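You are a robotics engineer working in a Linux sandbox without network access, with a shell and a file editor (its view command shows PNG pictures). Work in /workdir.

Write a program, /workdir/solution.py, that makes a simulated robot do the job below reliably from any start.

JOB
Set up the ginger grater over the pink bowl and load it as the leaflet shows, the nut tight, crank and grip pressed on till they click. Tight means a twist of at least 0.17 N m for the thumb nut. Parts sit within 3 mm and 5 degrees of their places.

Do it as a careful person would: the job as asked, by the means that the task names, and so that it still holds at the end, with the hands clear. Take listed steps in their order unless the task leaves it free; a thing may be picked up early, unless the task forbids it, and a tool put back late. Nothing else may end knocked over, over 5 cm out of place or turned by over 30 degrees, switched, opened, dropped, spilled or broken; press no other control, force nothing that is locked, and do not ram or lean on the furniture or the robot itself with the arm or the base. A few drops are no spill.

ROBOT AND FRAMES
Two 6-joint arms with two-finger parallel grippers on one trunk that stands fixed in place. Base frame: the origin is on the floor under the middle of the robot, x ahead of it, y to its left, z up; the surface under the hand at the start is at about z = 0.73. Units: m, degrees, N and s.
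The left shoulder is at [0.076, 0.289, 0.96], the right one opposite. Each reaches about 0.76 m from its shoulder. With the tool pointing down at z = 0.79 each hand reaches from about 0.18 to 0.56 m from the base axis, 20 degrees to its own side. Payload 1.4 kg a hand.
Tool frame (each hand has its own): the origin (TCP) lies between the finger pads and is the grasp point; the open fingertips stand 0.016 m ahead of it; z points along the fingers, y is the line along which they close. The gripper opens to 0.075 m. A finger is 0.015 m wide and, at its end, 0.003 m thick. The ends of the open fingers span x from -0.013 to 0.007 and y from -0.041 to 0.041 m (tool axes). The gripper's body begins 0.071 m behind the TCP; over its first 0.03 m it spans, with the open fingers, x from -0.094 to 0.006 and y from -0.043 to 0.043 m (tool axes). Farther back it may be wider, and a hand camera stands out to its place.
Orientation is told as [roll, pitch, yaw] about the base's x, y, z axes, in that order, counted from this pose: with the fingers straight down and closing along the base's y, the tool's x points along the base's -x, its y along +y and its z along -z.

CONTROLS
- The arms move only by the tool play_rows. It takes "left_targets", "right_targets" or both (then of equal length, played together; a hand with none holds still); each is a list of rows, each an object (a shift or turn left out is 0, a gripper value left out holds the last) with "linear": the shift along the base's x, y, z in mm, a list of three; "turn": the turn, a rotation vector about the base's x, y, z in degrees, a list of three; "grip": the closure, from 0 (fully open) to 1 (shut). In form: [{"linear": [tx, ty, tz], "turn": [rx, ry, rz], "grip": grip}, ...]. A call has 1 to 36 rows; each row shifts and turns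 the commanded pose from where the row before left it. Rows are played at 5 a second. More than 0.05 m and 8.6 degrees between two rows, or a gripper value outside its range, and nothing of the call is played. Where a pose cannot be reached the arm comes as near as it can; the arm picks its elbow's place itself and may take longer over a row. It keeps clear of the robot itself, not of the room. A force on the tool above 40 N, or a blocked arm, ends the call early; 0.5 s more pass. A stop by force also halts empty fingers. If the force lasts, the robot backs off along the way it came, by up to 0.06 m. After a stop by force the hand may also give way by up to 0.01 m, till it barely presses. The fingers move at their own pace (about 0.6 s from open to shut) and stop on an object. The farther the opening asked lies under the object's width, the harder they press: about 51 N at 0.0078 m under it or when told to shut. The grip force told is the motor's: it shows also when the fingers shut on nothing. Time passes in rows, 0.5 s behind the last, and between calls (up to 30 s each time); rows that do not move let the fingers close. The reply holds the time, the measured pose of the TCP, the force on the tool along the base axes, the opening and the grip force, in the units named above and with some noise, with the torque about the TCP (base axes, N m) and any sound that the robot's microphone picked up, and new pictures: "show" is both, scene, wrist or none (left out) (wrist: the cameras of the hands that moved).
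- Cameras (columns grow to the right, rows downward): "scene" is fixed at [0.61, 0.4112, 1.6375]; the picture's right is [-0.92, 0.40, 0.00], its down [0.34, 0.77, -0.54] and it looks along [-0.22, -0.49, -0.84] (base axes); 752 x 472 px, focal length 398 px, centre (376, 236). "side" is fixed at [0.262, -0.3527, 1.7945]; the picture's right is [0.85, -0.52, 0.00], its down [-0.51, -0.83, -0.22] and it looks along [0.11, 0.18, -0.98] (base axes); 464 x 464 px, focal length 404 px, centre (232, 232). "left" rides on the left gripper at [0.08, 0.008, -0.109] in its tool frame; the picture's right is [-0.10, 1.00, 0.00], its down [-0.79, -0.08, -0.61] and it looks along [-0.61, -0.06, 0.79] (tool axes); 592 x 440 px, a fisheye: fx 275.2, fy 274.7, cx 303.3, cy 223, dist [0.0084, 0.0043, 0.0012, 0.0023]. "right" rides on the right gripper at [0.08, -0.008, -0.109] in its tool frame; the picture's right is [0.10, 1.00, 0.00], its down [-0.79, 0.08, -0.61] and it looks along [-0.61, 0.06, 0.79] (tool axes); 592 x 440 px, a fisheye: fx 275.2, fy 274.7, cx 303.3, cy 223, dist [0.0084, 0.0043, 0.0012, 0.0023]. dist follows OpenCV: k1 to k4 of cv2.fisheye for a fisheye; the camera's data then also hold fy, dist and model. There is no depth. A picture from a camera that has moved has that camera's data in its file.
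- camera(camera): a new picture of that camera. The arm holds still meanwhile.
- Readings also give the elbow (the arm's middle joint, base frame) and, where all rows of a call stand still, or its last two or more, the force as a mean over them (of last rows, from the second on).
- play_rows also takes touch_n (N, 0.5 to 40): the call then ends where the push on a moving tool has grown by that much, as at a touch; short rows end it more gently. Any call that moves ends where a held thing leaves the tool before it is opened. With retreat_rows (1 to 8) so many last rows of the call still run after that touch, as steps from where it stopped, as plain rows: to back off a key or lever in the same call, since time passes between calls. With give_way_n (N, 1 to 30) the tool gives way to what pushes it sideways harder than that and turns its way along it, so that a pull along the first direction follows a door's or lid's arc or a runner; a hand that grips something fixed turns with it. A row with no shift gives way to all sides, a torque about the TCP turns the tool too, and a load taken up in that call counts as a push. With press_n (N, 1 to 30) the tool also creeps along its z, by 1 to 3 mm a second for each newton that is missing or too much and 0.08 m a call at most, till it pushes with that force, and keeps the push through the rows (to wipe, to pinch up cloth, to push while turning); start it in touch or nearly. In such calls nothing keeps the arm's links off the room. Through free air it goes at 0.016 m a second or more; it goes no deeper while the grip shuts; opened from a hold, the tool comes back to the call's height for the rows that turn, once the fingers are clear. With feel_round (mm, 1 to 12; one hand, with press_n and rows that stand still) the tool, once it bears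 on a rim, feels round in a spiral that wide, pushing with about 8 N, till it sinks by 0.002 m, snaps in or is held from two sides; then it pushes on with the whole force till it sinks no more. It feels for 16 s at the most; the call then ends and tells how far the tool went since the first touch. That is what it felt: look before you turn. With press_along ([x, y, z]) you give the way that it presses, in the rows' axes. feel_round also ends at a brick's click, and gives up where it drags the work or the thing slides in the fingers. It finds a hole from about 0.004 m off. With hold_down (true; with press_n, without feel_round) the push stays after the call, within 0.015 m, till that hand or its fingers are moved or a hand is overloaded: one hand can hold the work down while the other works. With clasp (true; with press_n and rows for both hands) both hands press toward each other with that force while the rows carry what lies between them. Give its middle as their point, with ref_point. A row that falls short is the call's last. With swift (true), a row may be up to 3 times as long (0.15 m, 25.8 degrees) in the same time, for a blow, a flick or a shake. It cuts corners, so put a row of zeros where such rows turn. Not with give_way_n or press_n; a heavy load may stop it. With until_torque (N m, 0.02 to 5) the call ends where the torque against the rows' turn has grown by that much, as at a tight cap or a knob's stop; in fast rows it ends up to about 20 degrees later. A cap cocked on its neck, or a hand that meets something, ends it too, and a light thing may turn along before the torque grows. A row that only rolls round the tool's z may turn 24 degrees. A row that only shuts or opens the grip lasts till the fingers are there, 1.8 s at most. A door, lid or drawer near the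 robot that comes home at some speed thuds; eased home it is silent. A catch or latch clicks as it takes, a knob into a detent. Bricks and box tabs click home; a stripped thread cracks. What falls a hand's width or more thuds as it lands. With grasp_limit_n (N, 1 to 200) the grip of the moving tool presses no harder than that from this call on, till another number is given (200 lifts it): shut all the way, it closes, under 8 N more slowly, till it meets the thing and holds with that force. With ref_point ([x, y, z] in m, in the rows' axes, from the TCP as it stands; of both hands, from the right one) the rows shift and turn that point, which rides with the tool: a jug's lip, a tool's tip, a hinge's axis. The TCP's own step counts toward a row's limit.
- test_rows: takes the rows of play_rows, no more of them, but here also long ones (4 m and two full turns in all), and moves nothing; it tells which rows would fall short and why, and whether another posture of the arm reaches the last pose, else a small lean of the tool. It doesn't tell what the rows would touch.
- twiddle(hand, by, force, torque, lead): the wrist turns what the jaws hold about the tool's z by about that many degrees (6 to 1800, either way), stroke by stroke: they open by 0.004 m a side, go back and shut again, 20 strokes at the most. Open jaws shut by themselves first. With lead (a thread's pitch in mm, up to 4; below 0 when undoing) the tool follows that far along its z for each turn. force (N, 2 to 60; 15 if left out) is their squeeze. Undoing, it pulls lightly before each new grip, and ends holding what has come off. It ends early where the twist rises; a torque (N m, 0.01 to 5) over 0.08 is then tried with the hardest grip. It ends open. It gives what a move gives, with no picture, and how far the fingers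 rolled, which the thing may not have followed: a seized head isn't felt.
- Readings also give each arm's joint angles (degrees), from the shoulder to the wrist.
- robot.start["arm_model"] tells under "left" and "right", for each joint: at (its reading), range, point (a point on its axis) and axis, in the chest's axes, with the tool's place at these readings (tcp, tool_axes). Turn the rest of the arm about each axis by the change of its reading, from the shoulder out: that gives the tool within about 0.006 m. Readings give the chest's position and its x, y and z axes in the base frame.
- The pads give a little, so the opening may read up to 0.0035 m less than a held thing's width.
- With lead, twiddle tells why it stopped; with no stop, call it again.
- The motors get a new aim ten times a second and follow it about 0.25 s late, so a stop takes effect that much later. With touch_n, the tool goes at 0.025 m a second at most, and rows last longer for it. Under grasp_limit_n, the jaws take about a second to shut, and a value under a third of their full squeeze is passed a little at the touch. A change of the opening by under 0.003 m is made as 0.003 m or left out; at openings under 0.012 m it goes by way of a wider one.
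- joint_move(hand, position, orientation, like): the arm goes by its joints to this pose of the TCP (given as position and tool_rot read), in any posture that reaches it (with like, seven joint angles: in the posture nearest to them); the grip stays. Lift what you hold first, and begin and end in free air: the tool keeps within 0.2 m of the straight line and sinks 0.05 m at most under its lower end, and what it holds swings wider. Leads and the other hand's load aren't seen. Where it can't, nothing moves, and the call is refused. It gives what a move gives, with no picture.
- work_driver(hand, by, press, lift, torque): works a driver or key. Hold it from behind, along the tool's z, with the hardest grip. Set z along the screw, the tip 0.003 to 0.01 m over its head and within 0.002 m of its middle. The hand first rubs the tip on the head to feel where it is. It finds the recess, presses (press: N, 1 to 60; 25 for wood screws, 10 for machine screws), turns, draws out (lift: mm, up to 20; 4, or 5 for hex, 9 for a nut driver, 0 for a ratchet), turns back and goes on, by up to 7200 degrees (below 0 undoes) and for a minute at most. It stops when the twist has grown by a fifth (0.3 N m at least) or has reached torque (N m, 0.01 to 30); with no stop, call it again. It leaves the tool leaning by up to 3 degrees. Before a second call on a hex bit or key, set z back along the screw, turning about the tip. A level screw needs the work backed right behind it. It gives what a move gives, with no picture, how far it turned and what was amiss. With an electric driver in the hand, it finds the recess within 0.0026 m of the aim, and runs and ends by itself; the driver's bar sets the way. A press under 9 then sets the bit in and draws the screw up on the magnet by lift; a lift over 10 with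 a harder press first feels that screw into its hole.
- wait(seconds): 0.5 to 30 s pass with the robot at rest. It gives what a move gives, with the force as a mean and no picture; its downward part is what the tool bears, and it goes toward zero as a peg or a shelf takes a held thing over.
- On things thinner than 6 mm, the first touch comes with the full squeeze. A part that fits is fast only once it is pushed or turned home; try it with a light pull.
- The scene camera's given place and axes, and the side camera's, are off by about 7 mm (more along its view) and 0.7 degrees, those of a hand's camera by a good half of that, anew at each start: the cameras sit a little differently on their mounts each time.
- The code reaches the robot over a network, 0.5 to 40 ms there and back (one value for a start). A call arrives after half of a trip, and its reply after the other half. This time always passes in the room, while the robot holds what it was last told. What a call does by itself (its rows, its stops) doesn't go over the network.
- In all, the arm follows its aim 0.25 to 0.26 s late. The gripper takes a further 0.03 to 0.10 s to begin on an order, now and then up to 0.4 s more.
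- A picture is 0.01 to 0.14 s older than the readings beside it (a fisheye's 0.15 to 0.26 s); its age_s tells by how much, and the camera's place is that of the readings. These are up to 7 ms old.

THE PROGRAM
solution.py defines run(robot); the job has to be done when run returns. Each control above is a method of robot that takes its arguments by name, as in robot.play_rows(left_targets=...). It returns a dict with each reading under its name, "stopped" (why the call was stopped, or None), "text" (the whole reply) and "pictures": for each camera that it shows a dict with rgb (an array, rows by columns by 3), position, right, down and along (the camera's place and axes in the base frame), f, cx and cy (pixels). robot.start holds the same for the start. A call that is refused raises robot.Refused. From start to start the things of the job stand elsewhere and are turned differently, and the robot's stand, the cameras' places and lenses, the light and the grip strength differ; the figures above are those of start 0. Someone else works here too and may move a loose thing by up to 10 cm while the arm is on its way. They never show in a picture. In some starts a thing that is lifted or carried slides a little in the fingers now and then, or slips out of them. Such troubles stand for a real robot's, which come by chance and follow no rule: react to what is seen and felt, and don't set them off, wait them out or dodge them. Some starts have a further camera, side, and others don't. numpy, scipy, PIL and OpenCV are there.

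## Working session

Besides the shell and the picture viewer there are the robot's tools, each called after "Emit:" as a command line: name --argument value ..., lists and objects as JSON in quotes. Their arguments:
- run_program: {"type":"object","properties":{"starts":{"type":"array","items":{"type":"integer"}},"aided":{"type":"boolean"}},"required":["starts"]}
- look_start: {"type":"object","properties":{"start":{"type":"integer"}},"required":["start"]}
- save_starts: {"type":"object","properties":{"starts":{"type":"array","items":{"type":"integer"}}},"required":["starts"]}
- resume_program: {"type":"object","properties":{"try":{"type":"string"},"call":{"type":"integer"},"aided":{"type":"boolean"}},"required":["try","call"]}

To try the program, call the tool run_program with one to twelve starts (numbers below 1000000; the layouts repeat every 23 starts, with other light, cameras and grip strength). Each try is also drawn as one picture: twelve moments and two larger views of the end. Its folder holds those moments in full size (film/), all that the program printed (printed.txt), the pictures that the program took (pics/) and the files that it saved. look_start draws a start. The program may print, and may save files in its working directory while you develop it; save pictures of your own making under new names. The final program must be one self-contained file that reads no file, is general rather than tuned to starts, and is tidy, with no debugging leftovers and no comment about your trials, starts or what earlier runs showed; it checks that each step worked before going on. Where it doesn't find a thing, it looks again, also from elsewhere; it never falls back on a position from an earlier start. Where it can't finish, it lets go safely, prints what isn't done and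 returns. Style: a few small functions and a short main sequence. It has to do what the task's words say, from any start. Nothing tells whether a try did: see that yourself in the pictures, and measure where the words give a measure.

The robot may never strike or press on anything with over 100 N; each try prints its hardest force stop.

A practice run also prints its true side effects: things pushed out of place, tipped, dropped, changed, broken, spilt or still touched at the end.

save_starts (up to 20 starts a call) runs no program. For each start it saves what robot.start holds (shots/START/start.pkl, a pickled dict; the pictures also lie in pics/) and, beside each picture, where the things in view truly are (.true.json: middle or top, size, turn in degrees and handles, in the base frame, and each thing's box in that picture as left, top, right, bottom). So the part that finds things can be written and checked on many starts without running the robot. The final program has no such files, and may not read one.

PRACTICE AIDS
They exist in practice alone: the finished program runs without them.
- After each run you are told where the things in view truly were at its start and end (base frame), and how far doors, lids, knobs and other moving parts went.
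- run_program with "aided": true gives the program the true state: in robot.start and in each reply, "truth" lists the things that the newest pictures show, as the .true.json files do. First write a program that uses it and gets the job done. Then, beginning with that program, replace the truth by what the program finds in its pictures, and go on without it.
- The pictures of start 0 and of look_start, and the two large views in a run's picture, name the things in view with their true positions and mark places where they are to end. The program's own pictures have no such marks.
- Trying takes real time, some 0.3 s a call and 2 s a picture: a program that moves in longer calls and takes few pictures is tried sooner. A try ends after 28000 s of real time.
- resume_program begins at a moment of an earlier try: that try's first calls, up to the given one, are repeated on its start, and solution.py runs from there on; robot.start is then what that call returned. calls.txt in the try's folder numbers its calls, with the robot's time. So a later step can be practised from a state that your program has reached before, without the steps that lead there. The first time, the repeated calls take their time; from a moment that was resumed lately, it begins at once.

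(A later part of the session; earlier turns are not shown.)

View /workdir/v/a.png

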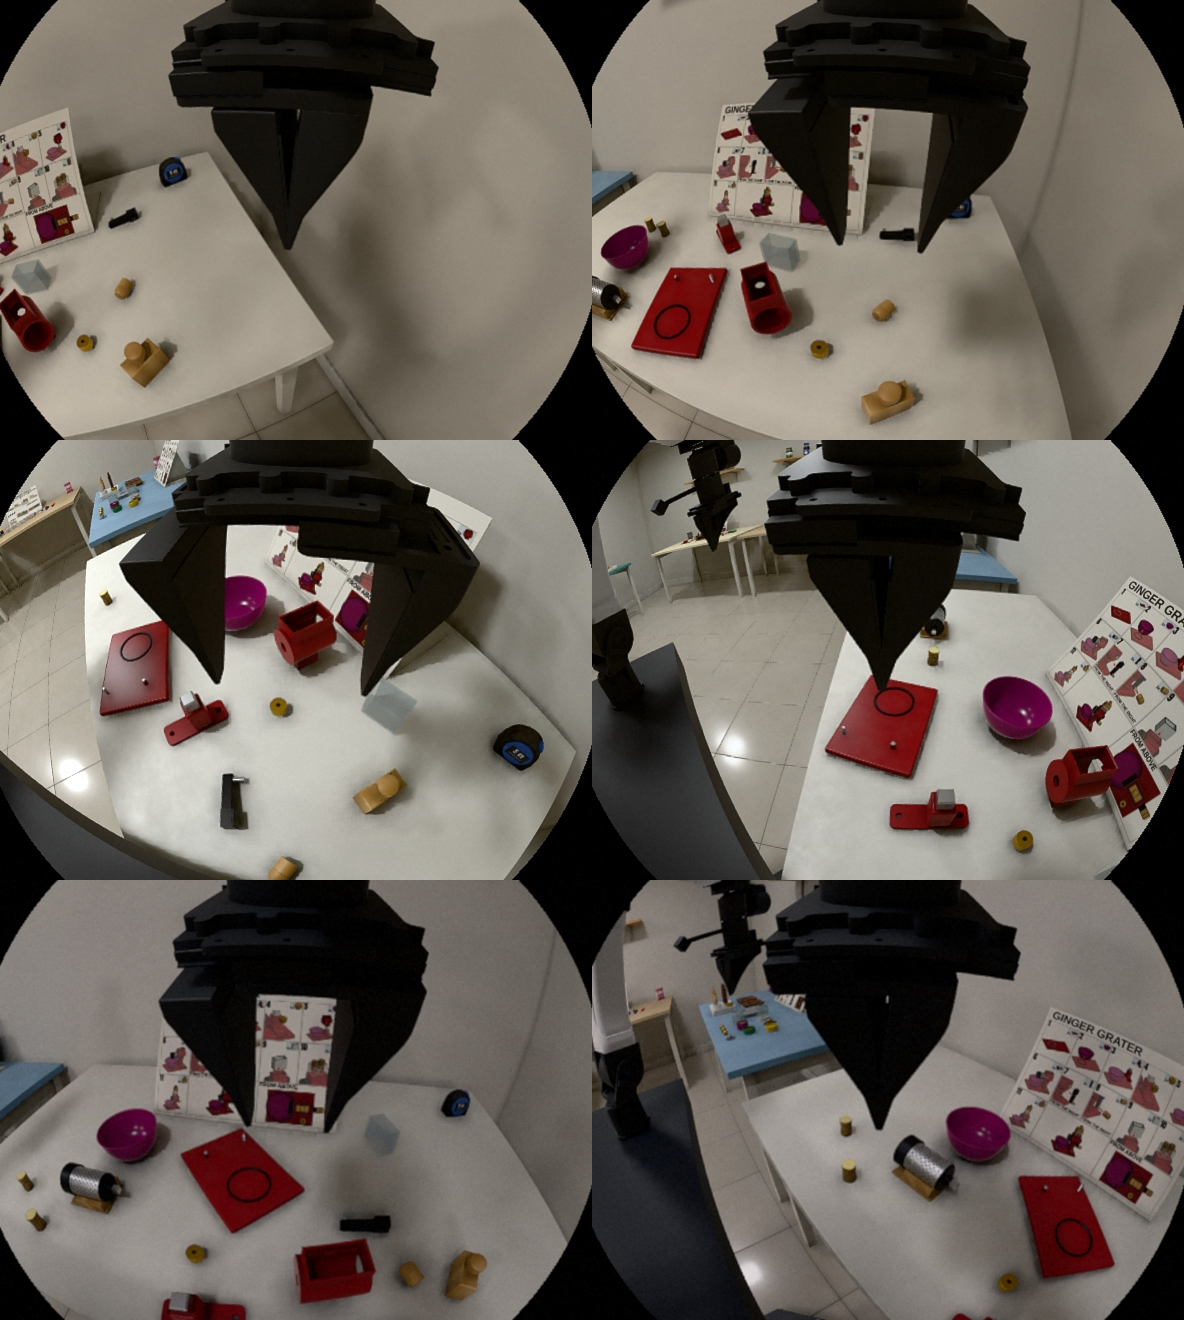

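```bash
mkdir -p /workdir/src; cd /workdir/src; cat > 10_geometry.py <<'EOF'
"""Assembles the ginger grater. Lengths are in mm, angles in degrees, poses are 4 x 4 matrices."""
import itertools
import math

import cv2
import numpy as np
from scipy.spatial import ConvexHull

TABLE = 730.0
HANDS = ("left", "right")
EYE = np.eye(4)


# ---------------------------------------------------------------- poses

def shift(x=0.0, y=0.0, z=0.0):
    pose = np.eye(4)
    pose[:3, 3] = x, y, z
    return pose


def turn(axis, angle):
    i, j = {"x": (1, 2), "y": (2, 0), "z": (0, 1)}[axis]
    pose = np.eye(4)
    pose[i, i] = pose[j, j] = math.cos(math.radians(angle))
    pose[j, i] = math.sin(math.radians(angle))
    pose[i, j] = -pose[j, i]
    return pose


def inv(pose):
    back = np.eye(4)
    back[:3, :3] = pose[:3, :3].T
    back[:3, 3] = -pose[:3, 3] @ pose[:3, :3]
    return back


def at(pose, points):
    return np.asarray(points, float) @ pose[:3, :3].T + pose[:3, 3]


def from_step(step):
    """The pose for a shift and a rotation vector, six numbers in all."""
    pose = shift(*step[:3])
    pose[:3, :3] = cv2.Rodrigues(np.radians(np.asarray(step[3:], float)))[0]
    return pose


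def to_step(pose):
    return np.r_[pose[:3, 3], np.degrees(cv2.Rodrigues(pose[:3, :3])[0].ravel())]


def on_table(x, y, yaw=0.0):
    return shift(x, y, TABLE) @ turn("z", yaw)


def yaw_of(pose):
    return math.degrees(math.atan2(pose[1, 0], pose[0, 0]))


def wrap(angle, period=360):
    return (angle + period / 2) % period - period / 2


def norm(vectors):
    return np.sqrt((np.asarray(vectors) ** 2).sum(-1))


def unit(vectors):
    return np.asarray(vectors) / (norm(vectors)[..., None] + 1e-12)


EOF
cat > 20_shapes.py <<'EOF'
# ---------------------------------------------------------------- solids

class Solid:
    """A convex piece. Its lines are rows of point, direction, radius, taper, side and length:
    creases have no radius, the others are the flanks of round stretches."""

    def __init__(self, corners, lines):
        self.corners, self.lines = np.asarray(corners, float), np.vstack(lines)
        self.planes = np.unique(ConvexHull(self.corners).equations.round(5), axis=0).astype(np.float32)

    def span(self, origin, rays, grow):
        """Where each ray enters and leaves the piece."""
        rate = self.planes[:, :3] @ rays.T + np.float32(1e-9)
        reach = (grow - self.planes[:, :3] @ origin - self.planes[:, 3]).astype(np.float32)[:, None] / rate
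        return np.where(rate < 0, reach, 0).max(0), np.where(rate > 0, reach, 1e9).min(0)

    def holds(self, points):
        return (points @ self.planes[:, :3].T + self.planes[:, 3]).max(-1) < 0


def rod(a, b, ra=0.0, rb=None):
    a, b, rb = np.array(a, float), np.array(b, float), ra if rb is None else rb
    length = norm(b - a)
    count = int(np.clip(length / 1.5, 2, 40))
    rows = [[*(a + (b - a) * s), *unit(b - a), ra + (rb - ra) * s, (rb - ra) / length, side, length / count]
            for s in (np.arange(count) + 1) / (count + 1) for side in ((1, -1) if ra or rb else (1,))]
    return np.array(rows)


def circle(frame, radius, count):
    angles = np.arange(count) * 2 * np.pi / count
    return at(frame, np.c_[np.cos(angles), np.sin(angles), 0 * angles] * radius)


def ring(frame, radius, tube=0.0):
    count = int(np.clip(radius * 4, 16, 100))
    points = circle(frame, radius, count)
    ways = unit(np.cross(frame[:3, 2], points - frame[:3, 3]))
    return np.vstack([np.c_[points, ways, np.tile([tube, 0, side, 2 * np.pi * radius / count], (count, 1))]
                      for side in ((1, -1) if tube else (1,))])


def box(x, y, z, fillet=0.0):
    corners = np.array(list(itertools.product(x, y, z)), float)
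    inward = np.sign(corners.mean(0) - corners) * fillet
    core = corners + inward
    lines = [rod(core[i], core[i | bit], fillet) for i in range(8) for bit in (1, 2, 4) if not i & bit]
    return Solid(np.vstack([core - inward * axis for axis in np.eye(3)]), lines)


def slab(x, y, z, corner):
    """A plate with round corners."""
    middles = [(x[0] + corner, y[0] + corner), (x[1] - corner, y[0] + corner),
               (x[1] - corner, y[1] - corner), (x[0] + corner, y[1] - corner)]
    lines = [rod((*m, z[0]), (*m, z[1]), corner) for m in middles]
    for i, out in enumerate(np.array([(0, -1), (1, 0), (0, 1), (-1, 0)]) * corner):
        lines += [rod((*(middles[i] + out), h), (*(middles[(i + 1) % 4] + out), h)) for h in z]
    return Solid(np.vstack([circle(shift(*m, h), corner, 12) for m in middles for h in z]), lines)


def lathe(profile, frame=EYE, creases=None):
    """A turned piece, from pairs of height and radius along the frame's z."""
    lines = [rod(at(frame, (0, 0, h0)), at(frame, (0, 0, h1)), r0, r1)
             for (h0, r0), (h1, r1) in zip(profile, profile[1:])]
    lines += [ring(frame @ shift(z=h), r) for i, (h, r) in enumerate(profile) if creases is None or i in creases]
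    return Solid(np.vstack([circle(frame @ shift(z=h), r, 24) for h, r in profile]), lines)


class Shape:
    """Convex pieces less convex cuts, with the lines that a picture can show of them."""

    def __init__(self, solids, cuts=(), marks=()):
        self.solids, self.cuts = solids, cuts
        self.corners = np.vstack([s.corners for s in solids])
        self.middle = (self.corners.min(0) + self.corners.max(0)) / 2
        lines = np.vstack([s.lines for s in solids] + [c.lines[c.lines[:, 6] == 0] for c in cuts])
        across = unit(np.cross(lines[:, 3:6], (0.31, 0.57, 0.76)))
        filled = np.mean([self.holds(lines[:, :3] + 0.9 * (math.cos(a) * across + math.sin(a) * np.cross(lines[:, 3:6], across)))
                          for a in np.arange(24) * np.pi / 12], axis=0)
        real = (lines[:, 6] > 0) | (abs(abs(filled - 0.5) - 0.25) < 0.18)
        self.lines = np.vstack([lines[real], *marks])

    def holds(self, points):
        inside = np.any([s.holds(points) for s in self.solids], axis=0)
        return inside & ~np.any([c.holds(points) for c in self.cuts], axis=0)

    def hides(self, origin, points):
        """Whether the shape stands between the origin and each point."""
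        rays = (points - origin).astype(np.float32)
        gaps = [c.span(origin, rays, 0.5) for c in self.cuts]
        hidden = np.zeros(len(points), bool)
        for solid in self.solids:
            enter, leave = solid.span(origin, rays, -0.25)
            for near, far in gaps * min(len(gaps), 3):
                enter = np.where((near <= enter) & (enter < far), far, enter)
            hidden |= enter < np.minimum(leave, 1)
        return hidden

    def outline(self, origin):
        """Points, directions and lengths of the lines as seen from the origin, hidden ones included."""
        point, way, (radius, taper, side, length) = self.lines[:, :3], self.lines[:, 3:6], self.lines[:, 6:].T
        along = ((origin - point) * way).sum(1)
        toward = origin - point - along[:, None] * way
        facing = (radius + taper * along) / (norm(toward) + 1e-9)
        toward, seen = unit(toward), abs(facing) < 0.98
        out = facing[:, None] * toward + (side * np.sqrt(np.maximum(1 - facing ** 2, 0)))[:, None] * np.cross(way, toward)
        return (point + radius[:, None] * out)[seen], (way + taper[:, None] * out)[seen], length[seen]


EOF
cat > 40_vision.py <<'EOF'
# ---------------------------------------------------------------- fitting shapes to pictures

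class View:
    """One picture with its lens. The pose of the camera is set by whoever took it."""

    def __init__(self, picture):
        self.rgb = picture["rgb"]
        self.pose = shift(*np.array(picture["position"]) * 1000)
        self.pose[:3, :3] = np.array([picture["right"], picture["down"], picture["along"]]).T
        self.focal = np.array([picture["f"], picture.get("fy", picture["f"])])
        self.centre = np.array([picture["cx"], picture["cy"]]) - 0.5
        self.bend = np.r_[picture["dist"][::-1], 1] if picture.get("model") == "fisheye" else None
        self.size = np.array(self.rgb.shape[1::-1])
        self.blockers = []
        mix = np.array([[0.5, 0.6, 0.4], [1.3, -1.3, 0], [0.7, 0.7, -1.4]], np.float32)
        self.tones = cv2.transform(self.rgb.astype(np.float32), mix)
        self.grain = float(np.median(norm(self.tones - cv2.blur(self.tones, (3, 3)))[:200, 150:450]))

    def project(self, points):
        """Pixels of points that are given in the camera's frame."""
        if self.bend is None:
            return points[..., :2] / np.maximum(points[..., 2:], 1e-6) * self.focal + self.centre
        off = norm(points[..., :2]) + 1e-9
        angle = np.minimum(np.arctan2(off, points[..., 2]), 1.6)
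        return points[..., :2] * (angle * np.polyval(self.bend, angle ** 2) / off)[..., None] * self.focal + self.centre

    def rays(self, pixels):
        flat = (np.asarray(pixels, float) - self.centre) / self.focal
        if self.bend is None:
            return unit(np.concatenate([flat, np.ones_like(flat[..., :1])], -1))
        angle = bent = norm(flat)
        for _ in range(4):
            angle = bent / np.polyval(self.bend, angle ** 2)
        return np.concatenate([unit(flat) * np.sin(angle)[..., None], np.cos(angle)[..., None]], -1)

    def shows(self, pixels, margin=4):
        inside = ((pixels > margin) & (pixels < self.size - 1 - margin)).all(-1)
        return inside if self.bend is None else inside & (norm(pixels - self.centre) < 305 - margin)


def sample(image, pixels):
    pixels = pixels.astype(np.float32)
    return cv2.remap(image, pixels[..., 0], pixels[..., 1], cv2.INTER_LINEAR, borderMode=cv2.BORDER_REPLICATE)


def visible_lines(view, group, pose, blockers=()):
    """Points, pixels, normals and weights of the lines of a group of (shape, place) at a pose in the camera's frame."""
    eye = inv(pose)[:3, 3]
    found = [(place, *shape.outline(at(inv(place), eye))) for shape, place in group]
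    points = np.vstack([at(place, p) for place, p, _, _ in found])
    ways = np.vstack([w @ place[:3, :3].T for place, _, w, _ in found])
    pixels = view.project(at(pose, points))
    tangents = (view.project(at(pose, points + 0.1 * ways)) - pixels) * 10
    weights = np.minimum(norm(tangents) * np.concatenate([f[3] for f in found]) / 4, 1)
    keep = np.flatnonzero(view.shows(pixels) & (weights > 0.08))
    for shape, place in [(s, pose @ p) for s, p in group] + view.blockers + list(blockers):
        keep = keep[~shape.hides(inv(place)[:3, 3], at(inv(place) @ pose, points[keep]))]
    return points[keep], pixels[keep], unit(tangents[keep])[:, ::-1] * (1, -1), weights[keep]


def crowded(pixels, normals):
    """Which line samples have another line so close beside them that the two blur into one."""
    apart = (pixels[None] - pixels[:, None]).astype(np.float32)
    across = abs(apart[..., 0] * normals[:, None, 0] + apart[..., 1] * normals[:, None, 1])
    along = abs(apart[..., 0] * normals[:, None, 1] - apart[..., 1] * normals[:, None, 0])
    return ((across > 0.7) & (across < 2.6) & (along < 2.5) & (abs(normals @ normals.T) > 0.9)).any(1)


def edges_across(view, pixels, normals, reach):
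    """Offsets and strengths of the edges that cross each normal."""
    steps = np.arange(-reach - 2.5, reach + 2.6, 0.5)
    spots = pixels[:, None] + steps[:, None] * normals[:, None]
    aside = (normals[:, ::-1] * (1, -1))[:, None]
    profile = sum(sample(view.tones, spots + s * aside) for s in (-1.5, -0.5, 0.5, 1.5)) / 4
    slope = norm(cv2.filter2D(profile, -1, np.array([[-0.12, -0.35, -0.35, 0, 0.35, 0.35, 0.12]], np.float32)))[:, 3:-3]
    before, peak, after = slope[:, :-2], slope[:, 1:-1], slope[:, 2:]
    offsets = steps[4:-4] + 0.25 * np.clip((after - before) / np.maximum(2 * peak - before - after, 1e-6), -1, 1)
    return offsets, np.where((peak >= before) & (peak > after), np.maximum(peak - 0.5 * view.grain - 1, 0), 0)


def slide(view, pixels, normals, weights, reach):
    """The shift in the picture that lays most of the lines on edges of their own direction, and how well."""
    stride = 1 + len(pixels) // 250
    pixels, normals, weights = pixels[::stride], normals[::stride], weights[::stride]
    if not hasattr(view, "edge_ways"):
        smooth = cv2.GaussianBlur(view.tones, (0, 0), 1.2)
        dx, dy = cv2.Sobel(smooth, -1, 1, 0) / 8, cv2.Sobel(smooth, -1, 0, 1) / 8
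        power = (dx * dx + dy * dy).sum(-1)
        soft = np.sqrt(power) * (np.sqrt(power) + 3 + 0.3 * view.grain) + 1e-6
        view.edge_ways = cv2.GaussianBlur(np.dstack([(dx * dx - dy * dy).sum(-1), 2 * (dx * dy).sum(-1)]) / soft[..., None], (0, 0), 1)
    steps = np.arange(-reach, reach + 0.1, 2.0)
    moves = np.array(list(itertools.product(steps, steps)))
    doubled = np.c_[normals[:, 0] ** 2 - normals[:, 1] ** 2, 2 * normals[:, 0] * normals[:, 1]] * weights[:, None]
    scores = sample(view.edge_ways, moves[:, None] + pixels).reshape(len(moves), -1) @ doubled.ravel() / weights.sum()
    best = np.argmax(scores * (1 - 0.1 * (norm(moves) / reach) ** 2))
    return moves[best], scores[best]


class Fit:
    """A pose in the camera's frame, what the picture tells of it (in the body's axes), and the share of lines found."""

    def __init__(self, pose, information=np.zeros((6, 6)), score=0.0, support=0.0):
        self.pose, self.information, self.score, self.support = pose, information, score, support


def fit(view, group, guess, spread, search=0, blockers=(), reaches=(5, 3, 2)):
    """Lays the group's lines on the picture's edges. The spread tells how far off the guess may be, in its own axes."""
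    pose, result = guess, Fit(guess)
    prior = np.diag(1 / np.square(spread)) if np.ndim(spread) == 1 else np.linalg.inv(spread)
    for reach in ((search,) if search else ()) + tuple(reaches):
        points, pixels, normals, weights = visible_lines(view, group, pose, blockers)
        if weights.sum() < 5:
            return Fit(guess)
        if search:
            old, new = view.rays([pixels.mean(0), pixels.mean(0) + slide(view, pixels, normals, weights, search)[0]])
            pose, search = shift(*(new - old) * norm(at(pose, points.mean(0)))) @ pose, 0
            continue
        weights = weights * np.where(crowded(pixels, normals), 0.2, 1)
        offsets, strengths = edges_across(view, pixels, normals, reach)
        slopes = np.stack([((view.project(at(pose @ from_step(d), points)) - pixels) * normals).sum(1) * 100
                           for d in np.eye(6) / 100], 1)
        drift, step, rows = to_step(inv(guess) @ pose), np.zeros(6), np.arange(len(points))
        for width in np.geomspace(reach * 0.7, max(reach * 0.2, 0.5), 6):
            misses = offsets - (slopes @ step)[:, None]
            best = np.argmax(np.sqrt(strengths) / (1 + (misses / (2 * width)) ** 2), 1)
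            clear = strengths[rows, best] / (strengths[rows, best] + view.grain + 3)
            agree = 1 / (1 + (misses[rows, best] / width) ** 2) ** 2
            weighted = slopes.T * weights * clear * agree / width ** 2 / 2
            step = np.linalg.solve(weighted @ slopes + prior, weighted @ offsets[rows, best] - prior @ drift)
        pose = pose @ from_step(step)
        found = weights @ (np.minimum(2 * clear, 1) * (abs(misses[rows, best]) < 0.9))
        result = Fit(pose, weighted @ slopes, found / weights.sum(), found)
    return result


EOF
cat > ../dev/load.py <<'EOF'
import glob,pickle,sys,time,os,json
_src=''.join(open(f).read() for f in sorted(glob.glob('/workdir/src/[0-8]*.py')))
open('/tmp/_lib.py','w').write(_src)
exec(compile(_src,'/tmp/_lib.py','exec'))
np.set_printoptions(precision=2,suppress=True,linewidth=170)
def sheet(ims,w,f='/workdir/v/a.png'):
    ims=list(ims)
    while len(ims)%w: ims.append(np.zeros_like(ims[0]))
    cv2.imwrite(f,np.vstack([np.hstack(ims[i:i+w]) for i in range(0,len(ims),w)]))
def overlay(view,items,n=500,pad=8,gamma=.7,roi=None,blockers=(),text=''):
    px=[visible_lines(view,g,p,blockers)[1] for g,p in items]
    a=np.vstack(px) if roi is None else roi
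    if len(a)==0: a=np.array([[0,0],[591,439.]])
    c=(a.min(0)+a.max(0))/2; s=(a.max(0)-a.min(0)).max()+2*pad; k=n/s
    M=np.array([[-k,0,n/2+k*c[0]],[0,-k,n/2+k*c[1]]])
    im=cv2.warpAffine(view.rgb,M,(n,n),flags=cv2.INTER_CUBIC).astype(np.float32)
    im=np.ascontiguousarray((np.clip(im/max(np.percentile(im,99.5),1),0,1)**gamma*255).astype(np.uint8)[...,::-1])
    for q,col in zip(px,[(0,255,0),(255,255,0),(255,0,0),(0,255,255)]*5):
        for u in q@M[:,:2].T+M[:,2]: cv2.circle(im,(int(u[0]*16),int(u[1]*16)),14,col,-1,cv2.LINE_AA,4)
    cv2.putText(im,text,(3,14),0,.45,(255,60,0),1,cv2.LINE_AA)
    return im
def pics(run): return pickle.load(open(glob.glob(f'/workdir/runs/{run}/pics.pkl')[0],'rb'))
def tru(p,name):
    t=[t for t in p['truth'] if name in t['name']]
    return t[-1] if t else None
EOF
cat > ../dev/t1.py <<'EOF'
from load import *
def base(h=12,f=1.5,rx=-36,rr=31,rt=1.8,rz=12,px=60,py=28,sx=60,sy=-48,pr=4,sr=3,ph=24,sh=31,z0=0):
    return Shape([box((-100,100),(-70,70),(z0,h),f),lathe([(h,pr),(ph-1,pr),(ph,pr-1)],shift(px,py),(0,2)),lathe([(h,sr),(sh-.5,sr),(sh,sr-.5)],shift(sx,sy),(0,2))],marks=[ring(shift(rx,0,rz),rr,rt)])
if __name__=='__main__':
    P=pics('008*'); S=base(); ims=[]
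    for p in P[0:44:8]:
        t0=time.time();v=View(p); t=tru(p,'base'); g=inv(v.pose)@on_table(t['centre'][0]*1000,t['centre'][1]*1000,t['yaw'])
        f=fit(v,[(S,EYE)],g,[30]*3+[8]*3,search=30,reaches=(10,6,3,2))
        print(f.score,to_step(g@inv(f.pose)),time.time()-t0)
        ims.append(overlay(v,[([(S,EYE)],f.pose)]))
    sheet(ims,3)
EOF
cd ../dev; python3 t1.py
```

```text
0.6783173839867724 [-0.92  4.6  -1.3  -0.25  1.13  3.21] 0.07378935813903809
0.8016026041541031 [ 2.51  7.42 -8.56  2.07 -0.38  1.78] 0.07050061225891113
0.757408919456137 [ 6.17 -2.94 -6.56  1.24 -3.8   1.81] 0.06119394302368164
0.7903171835965845 [ 1.22 15.    7.77  3.   -2.    1.06] 0.06040644645690918
0.7321115412730798 [13.24 -0.64  5.98 -0.61 -3.11 -0.04] 0.06176614761352539
0.6955301983851789 [-0.92 -9.45  4.24 -2.06  0.19  2.96] 0.05797314643859863
```

View /workdir/v/a.png

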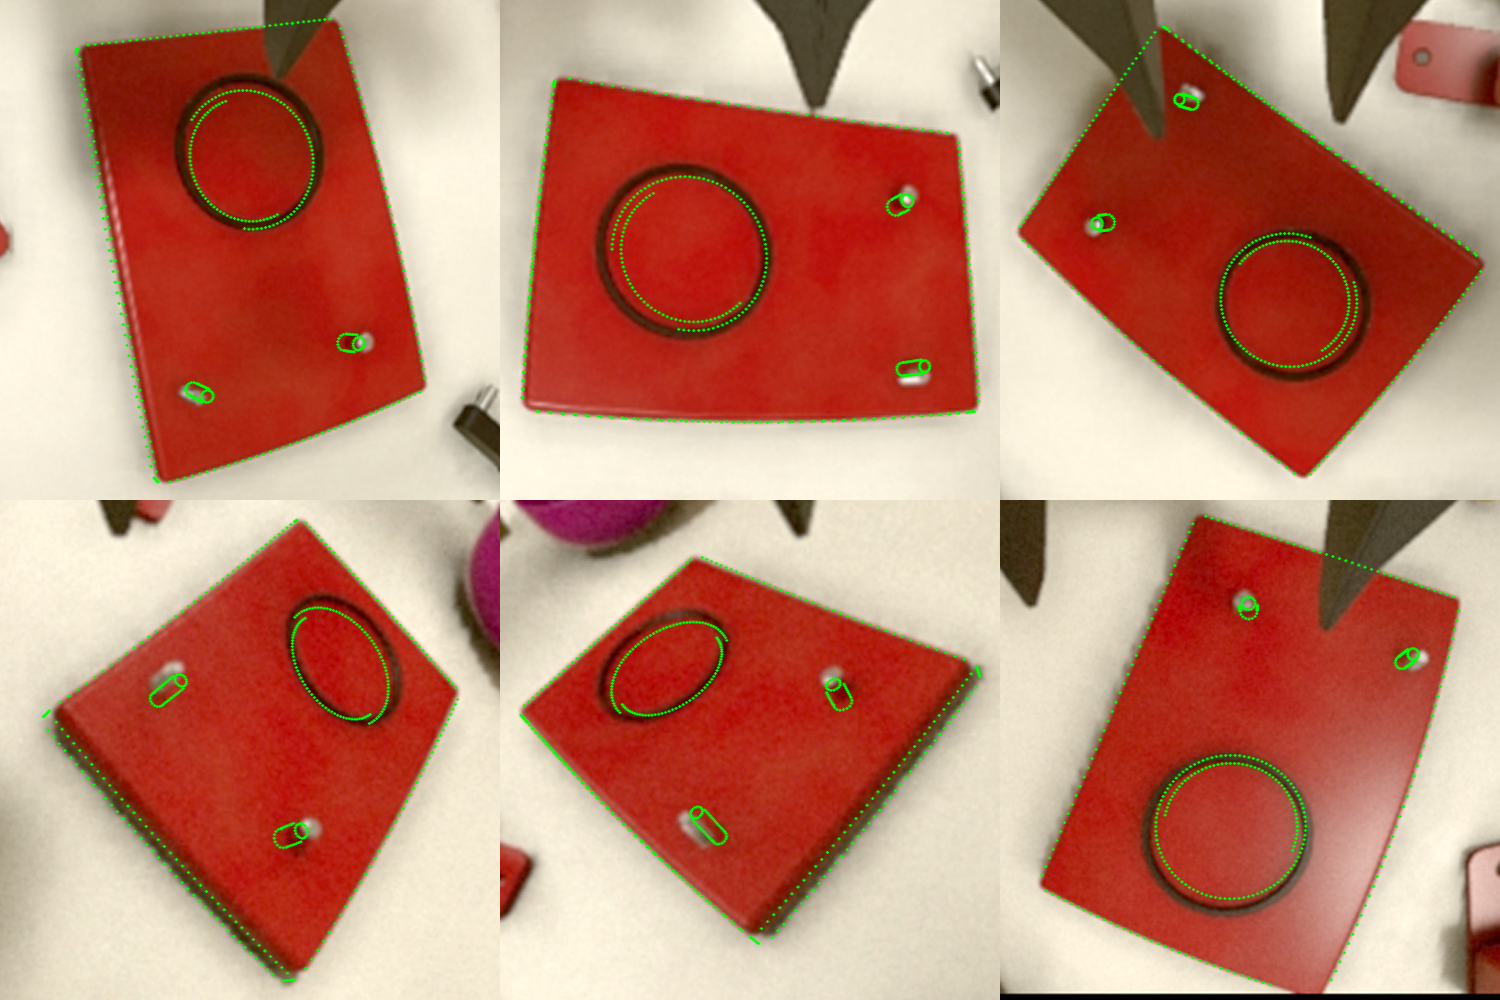

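```bash
cd /workdir && ls -R src dev | head -50 && cat src/10_geometry.py src/20_shapes.py
```

```text
dev:
kin_test.py
layouts.py
lib0.py
load.py
t1.py
vw.py

src:
10_geometry.py
20_shapes.py
40_vision.py
"""Assembles the ginger grater. Lengths are in mm, angles in degrees, poses are 4 x 4 matrices."""
import itertools
import math

import cv2
import numpy as np
from scipy.spatial import ConvexHull

TABLE = 730.0
HANDS = ("left", "right")
EYE = np.eye(4)


# ---------------------------------------------------------------- poses

def shift(x=0.0, y=0.0, z=0.0):
    pose = np.eye(4)
    pose[:3, 3] = x, y, z
    return pose


def turn(axis, angle):
    i, j = {"x": (1, 2), "y": (2, 0), "z": (0, 1)}[axis]
    pose = np.eye(4)
    pose[i, i] = pose[j, j] = math.cos(math.radians(angle))
    pose[j, i] = math.sin(math.radians(angle))
    pose[i, j] = -pose[j, i]
    return pose


def inv(pose):
    back = np.eye(4)
    back[:3, :3] = pose[:3, :3].T
    back[:3, 3] = -pose[:3, 3] @ pose[:3, :3]
    return back


def at(pose, points):
    return np.asarray(points, float) @ pose[:3, :3].T + pose[:3, 3]


def from_step(step):
    """The pose for a shift and a rotation vector, six numbers in all."""
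    pose = shift(*step[:3])
    pose[:3, :3] = cv2.Rodrigues(np.radians(np.asarray(step[3:], float)))[0]
    return pose


def to_step(pose):
    return np.r_[pose[:3, 3], np.degrees(cv2.Rodrigues(pose[:3, :3])[0].ravel())]


def on_table(x, y, yaw=0.0):
    return shift(x, y, TABLE) @ turn("z", yaw)


def yaw_of(pose):
    return math.degrees(math.atan2(pose[1, 0], pose[0, 0]))


def wrap(angle, period=360):
    return (angle + period / 2) % period - period / 2


def norm(vectors):
    return np.sqrt((np.asarray(vectors) ** 2).sum(-1))


def unit(vectors):
    return np.asarray(vectors) / (norm(vectors)[..., None] + 1e-12)


# ---------------------------------------------------------------- solids

class Solid:
    """A convex piece. Its lines are rows of point, direction, radius, taper, side and length:
    creases have no radius, the others are the flanks of round stretches."""

    def __init__(self, corners, lines):
        self.corners, self.lines = np.asarray(corners, float), np.vstack(lines)
        self.planes = np.unique(ConvexHull(self.corners).equations.round(5), axis=0).astype(np.float32)

    def span(self, origin, rays, grow):
        """Where each ray enters and leaves the piece."""
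        rate = self.planes[:, :3] @ rays.T + np.float32(1e-9)
        reach = (grow - self.planes[:, :3] @ origin - self.planes[:, 3]).astype(np.float32)[:, None] / rate
        return np.where(rate < 0, reach, 0).max(0), np.where(rate > 0, reach, 1e9).min(0)

    def holds(self, points):
        return (points @ self.planes[:, :3].T + self.planes[:, 3]).max(-1) < 0


def rod(a, b, ra=0.0, rb=None):
    a, b, rb = np.array(a, float), np.array(b, float), ra if rb is None else rb
    length = norm(b - a)
    count = int(np.clip(length / 1.5, 2, 40))
    rows = [[*(a + (b - a) * s), *unit(b - a), ra + (rb - ra) * s, (rb - ra) / length, side, length / count]
            for s in (np.arange(count) + 1) / (count + 1) for side in ((1, -1) if ra or rb else (1,))]
    return np.array(rows)


def circle(frame, radius, count):
    angles = np.arange(count) * 2 * np.pi / count
    return at(frame, np.c_[np.cos(angles), np.sin(angles), 0 * angles] * radius)


def ring(frame, radius, tube=0.0):
    count = int(np.clip(radius * 4, 16, 100))
    points = circle(frame, radius, count)
    ways = unit(np.cross(frame[:3, 2], points - frame[:3, 3]))
    return np.vstack([np.c_[points, ways, np.tile([tube, 0, side, 2 * np.pi * radius / count], (count, 1))]
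                      for side in ((1, -1) if tube else (1,))])


def box(x, y, z, fillet=0.0):
    corners = np.array(list(itertools.product(x, y, z)), float)
    inward = np.sign(corners.mean(0) - corners) * fillet
    core = corners + inward
    lines = [rod(core[i], core[i | bit], fillet) for i in range(8) for bit in (1, 2, 4) if not i & bit]
    return Solid(np.vstack([core - inward * axis for axis in np.eye(3)]), lines)


def slab(x, y, z, corner):
    """A plate with round corners."""
    middles = [(x[0] + corner, y[0] + corner), (x[1] - corner, y[0] + corner),
               (x[1] - corner, y[1] - corner), (x[0] + corner, y[1] - corner)]
    lines = [rod((*m, z[0]), (*m, z[1]), corner) for m in middles]
    for i, out in enumerate(np.array([(0, -1), (1, 0), (0, 1), (-1, 0)]) * corner):
        lines += [rod((*(middles[i] + out), h), (*(middles[(i + 1) % 4] + out), h)) for h in z]
    return Solid(np.vstack([circle(shift(*m, h), corner, 12) for m in middles for h in z]), lines)


def lathe(profile, frame=EYE, creases=None):
    """A turned piece, from pairs of height and radius along the frame's z."""
    lines = [rod(at(frame, (0, 0, h0)), at(frame, (0, 0, h1)), r0, r1)
             for (h0, r0), (h1, r1) in zip(profile, profile[1:])]
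    lines += [ring(frame @ shift(z=h), r) for i, (h, r) in enumerate(profile) if creases is None or i in creases]
    return Solid(np.vstack([circle(frame @ shift(z=h), r, 24) for h, r in profile]), lines)


class Shape:
    """Convex pieces less convex cuts, with the lines that a picture can show of them."""

    def __init__(self, solids, cuts=(), marks=()):
        self.solids, self.cuts = solids, cuts
        self.corners = np.vstack([s.corners for s in solids])
        self.middle = (self.corners.min(0) + self.corners.max(0)) / 2
        lines = np.vstack([s.lines for s in solids] + [c.lines[c.lines[:, 6] == 0] for c in cuts])
        across = unit(np.cross(lines[:, 3:6], (0.31, 0.57, 0.76)))
        filled = np.mean([self.holds(lines[:, :3] + 0.9 * (math.cos(a) * across + math.sin(a) * np.cross(lines[:, 3:6], across)))
                          for a in np.arange(24) * np.pi / 12], axis=0)
        real = (lines[:, 6] > 0) | (abs(abs(filled - 0.5) - 0.25) < 0.18)
        self.lines = np.vstack([lines[real], *marks])

    def holds(self, points):
        inside = np.any([s.holds(points) for s in self.solids], axis=0)
        return inside & ~np.any([c.holds(points) for c in self.cuts], axis=0)

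    def hides(self, origin, points):
        """Whether the shape stands between the origin and each point."""
        rays = (points - origin).astype(np.float32)
        gaps = [c.span(origin, rays, 0.5) for c in self.cuts]
        hidden = np.zeros(len(points), bool)
        for solid in self.solids:
            enter, leave = solid.span(origin, rays, -0.25)
            for near, far in gaps * min(len(gaps), 3):
                enter = np.where((near <= enter) & (enter < far), far, enter)
            hidden |= enter < np.minimum(leave, 1)
        return hidden

    def outline(self, origin):
        """Points, directions and lengths of the lines as seen from the origin, hidden ones included."""
        point, way, (radius, taper, side, length) = self.lines[:, :3], self.lines[:, 3:6], self.lines[:, 6:].T
        along = ((origin - point) * way).sum(1)
        toward = origin - point - along[:, None] * way
        facing = (radius + taper * along) / (norm(toward) + 1e-9)
        toward, seen = unit(toward), abs(facing) < 0.98
        out = facing[:, None] * toward + (side * np.sqrt(np.maximum(1 - facing ** 2, 0)))[:, None] * np.cross(way, toward)
        return (point + radius[:, None] * out)[seen], (way + taper[:, None] * out)[seen], length[seen]
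```

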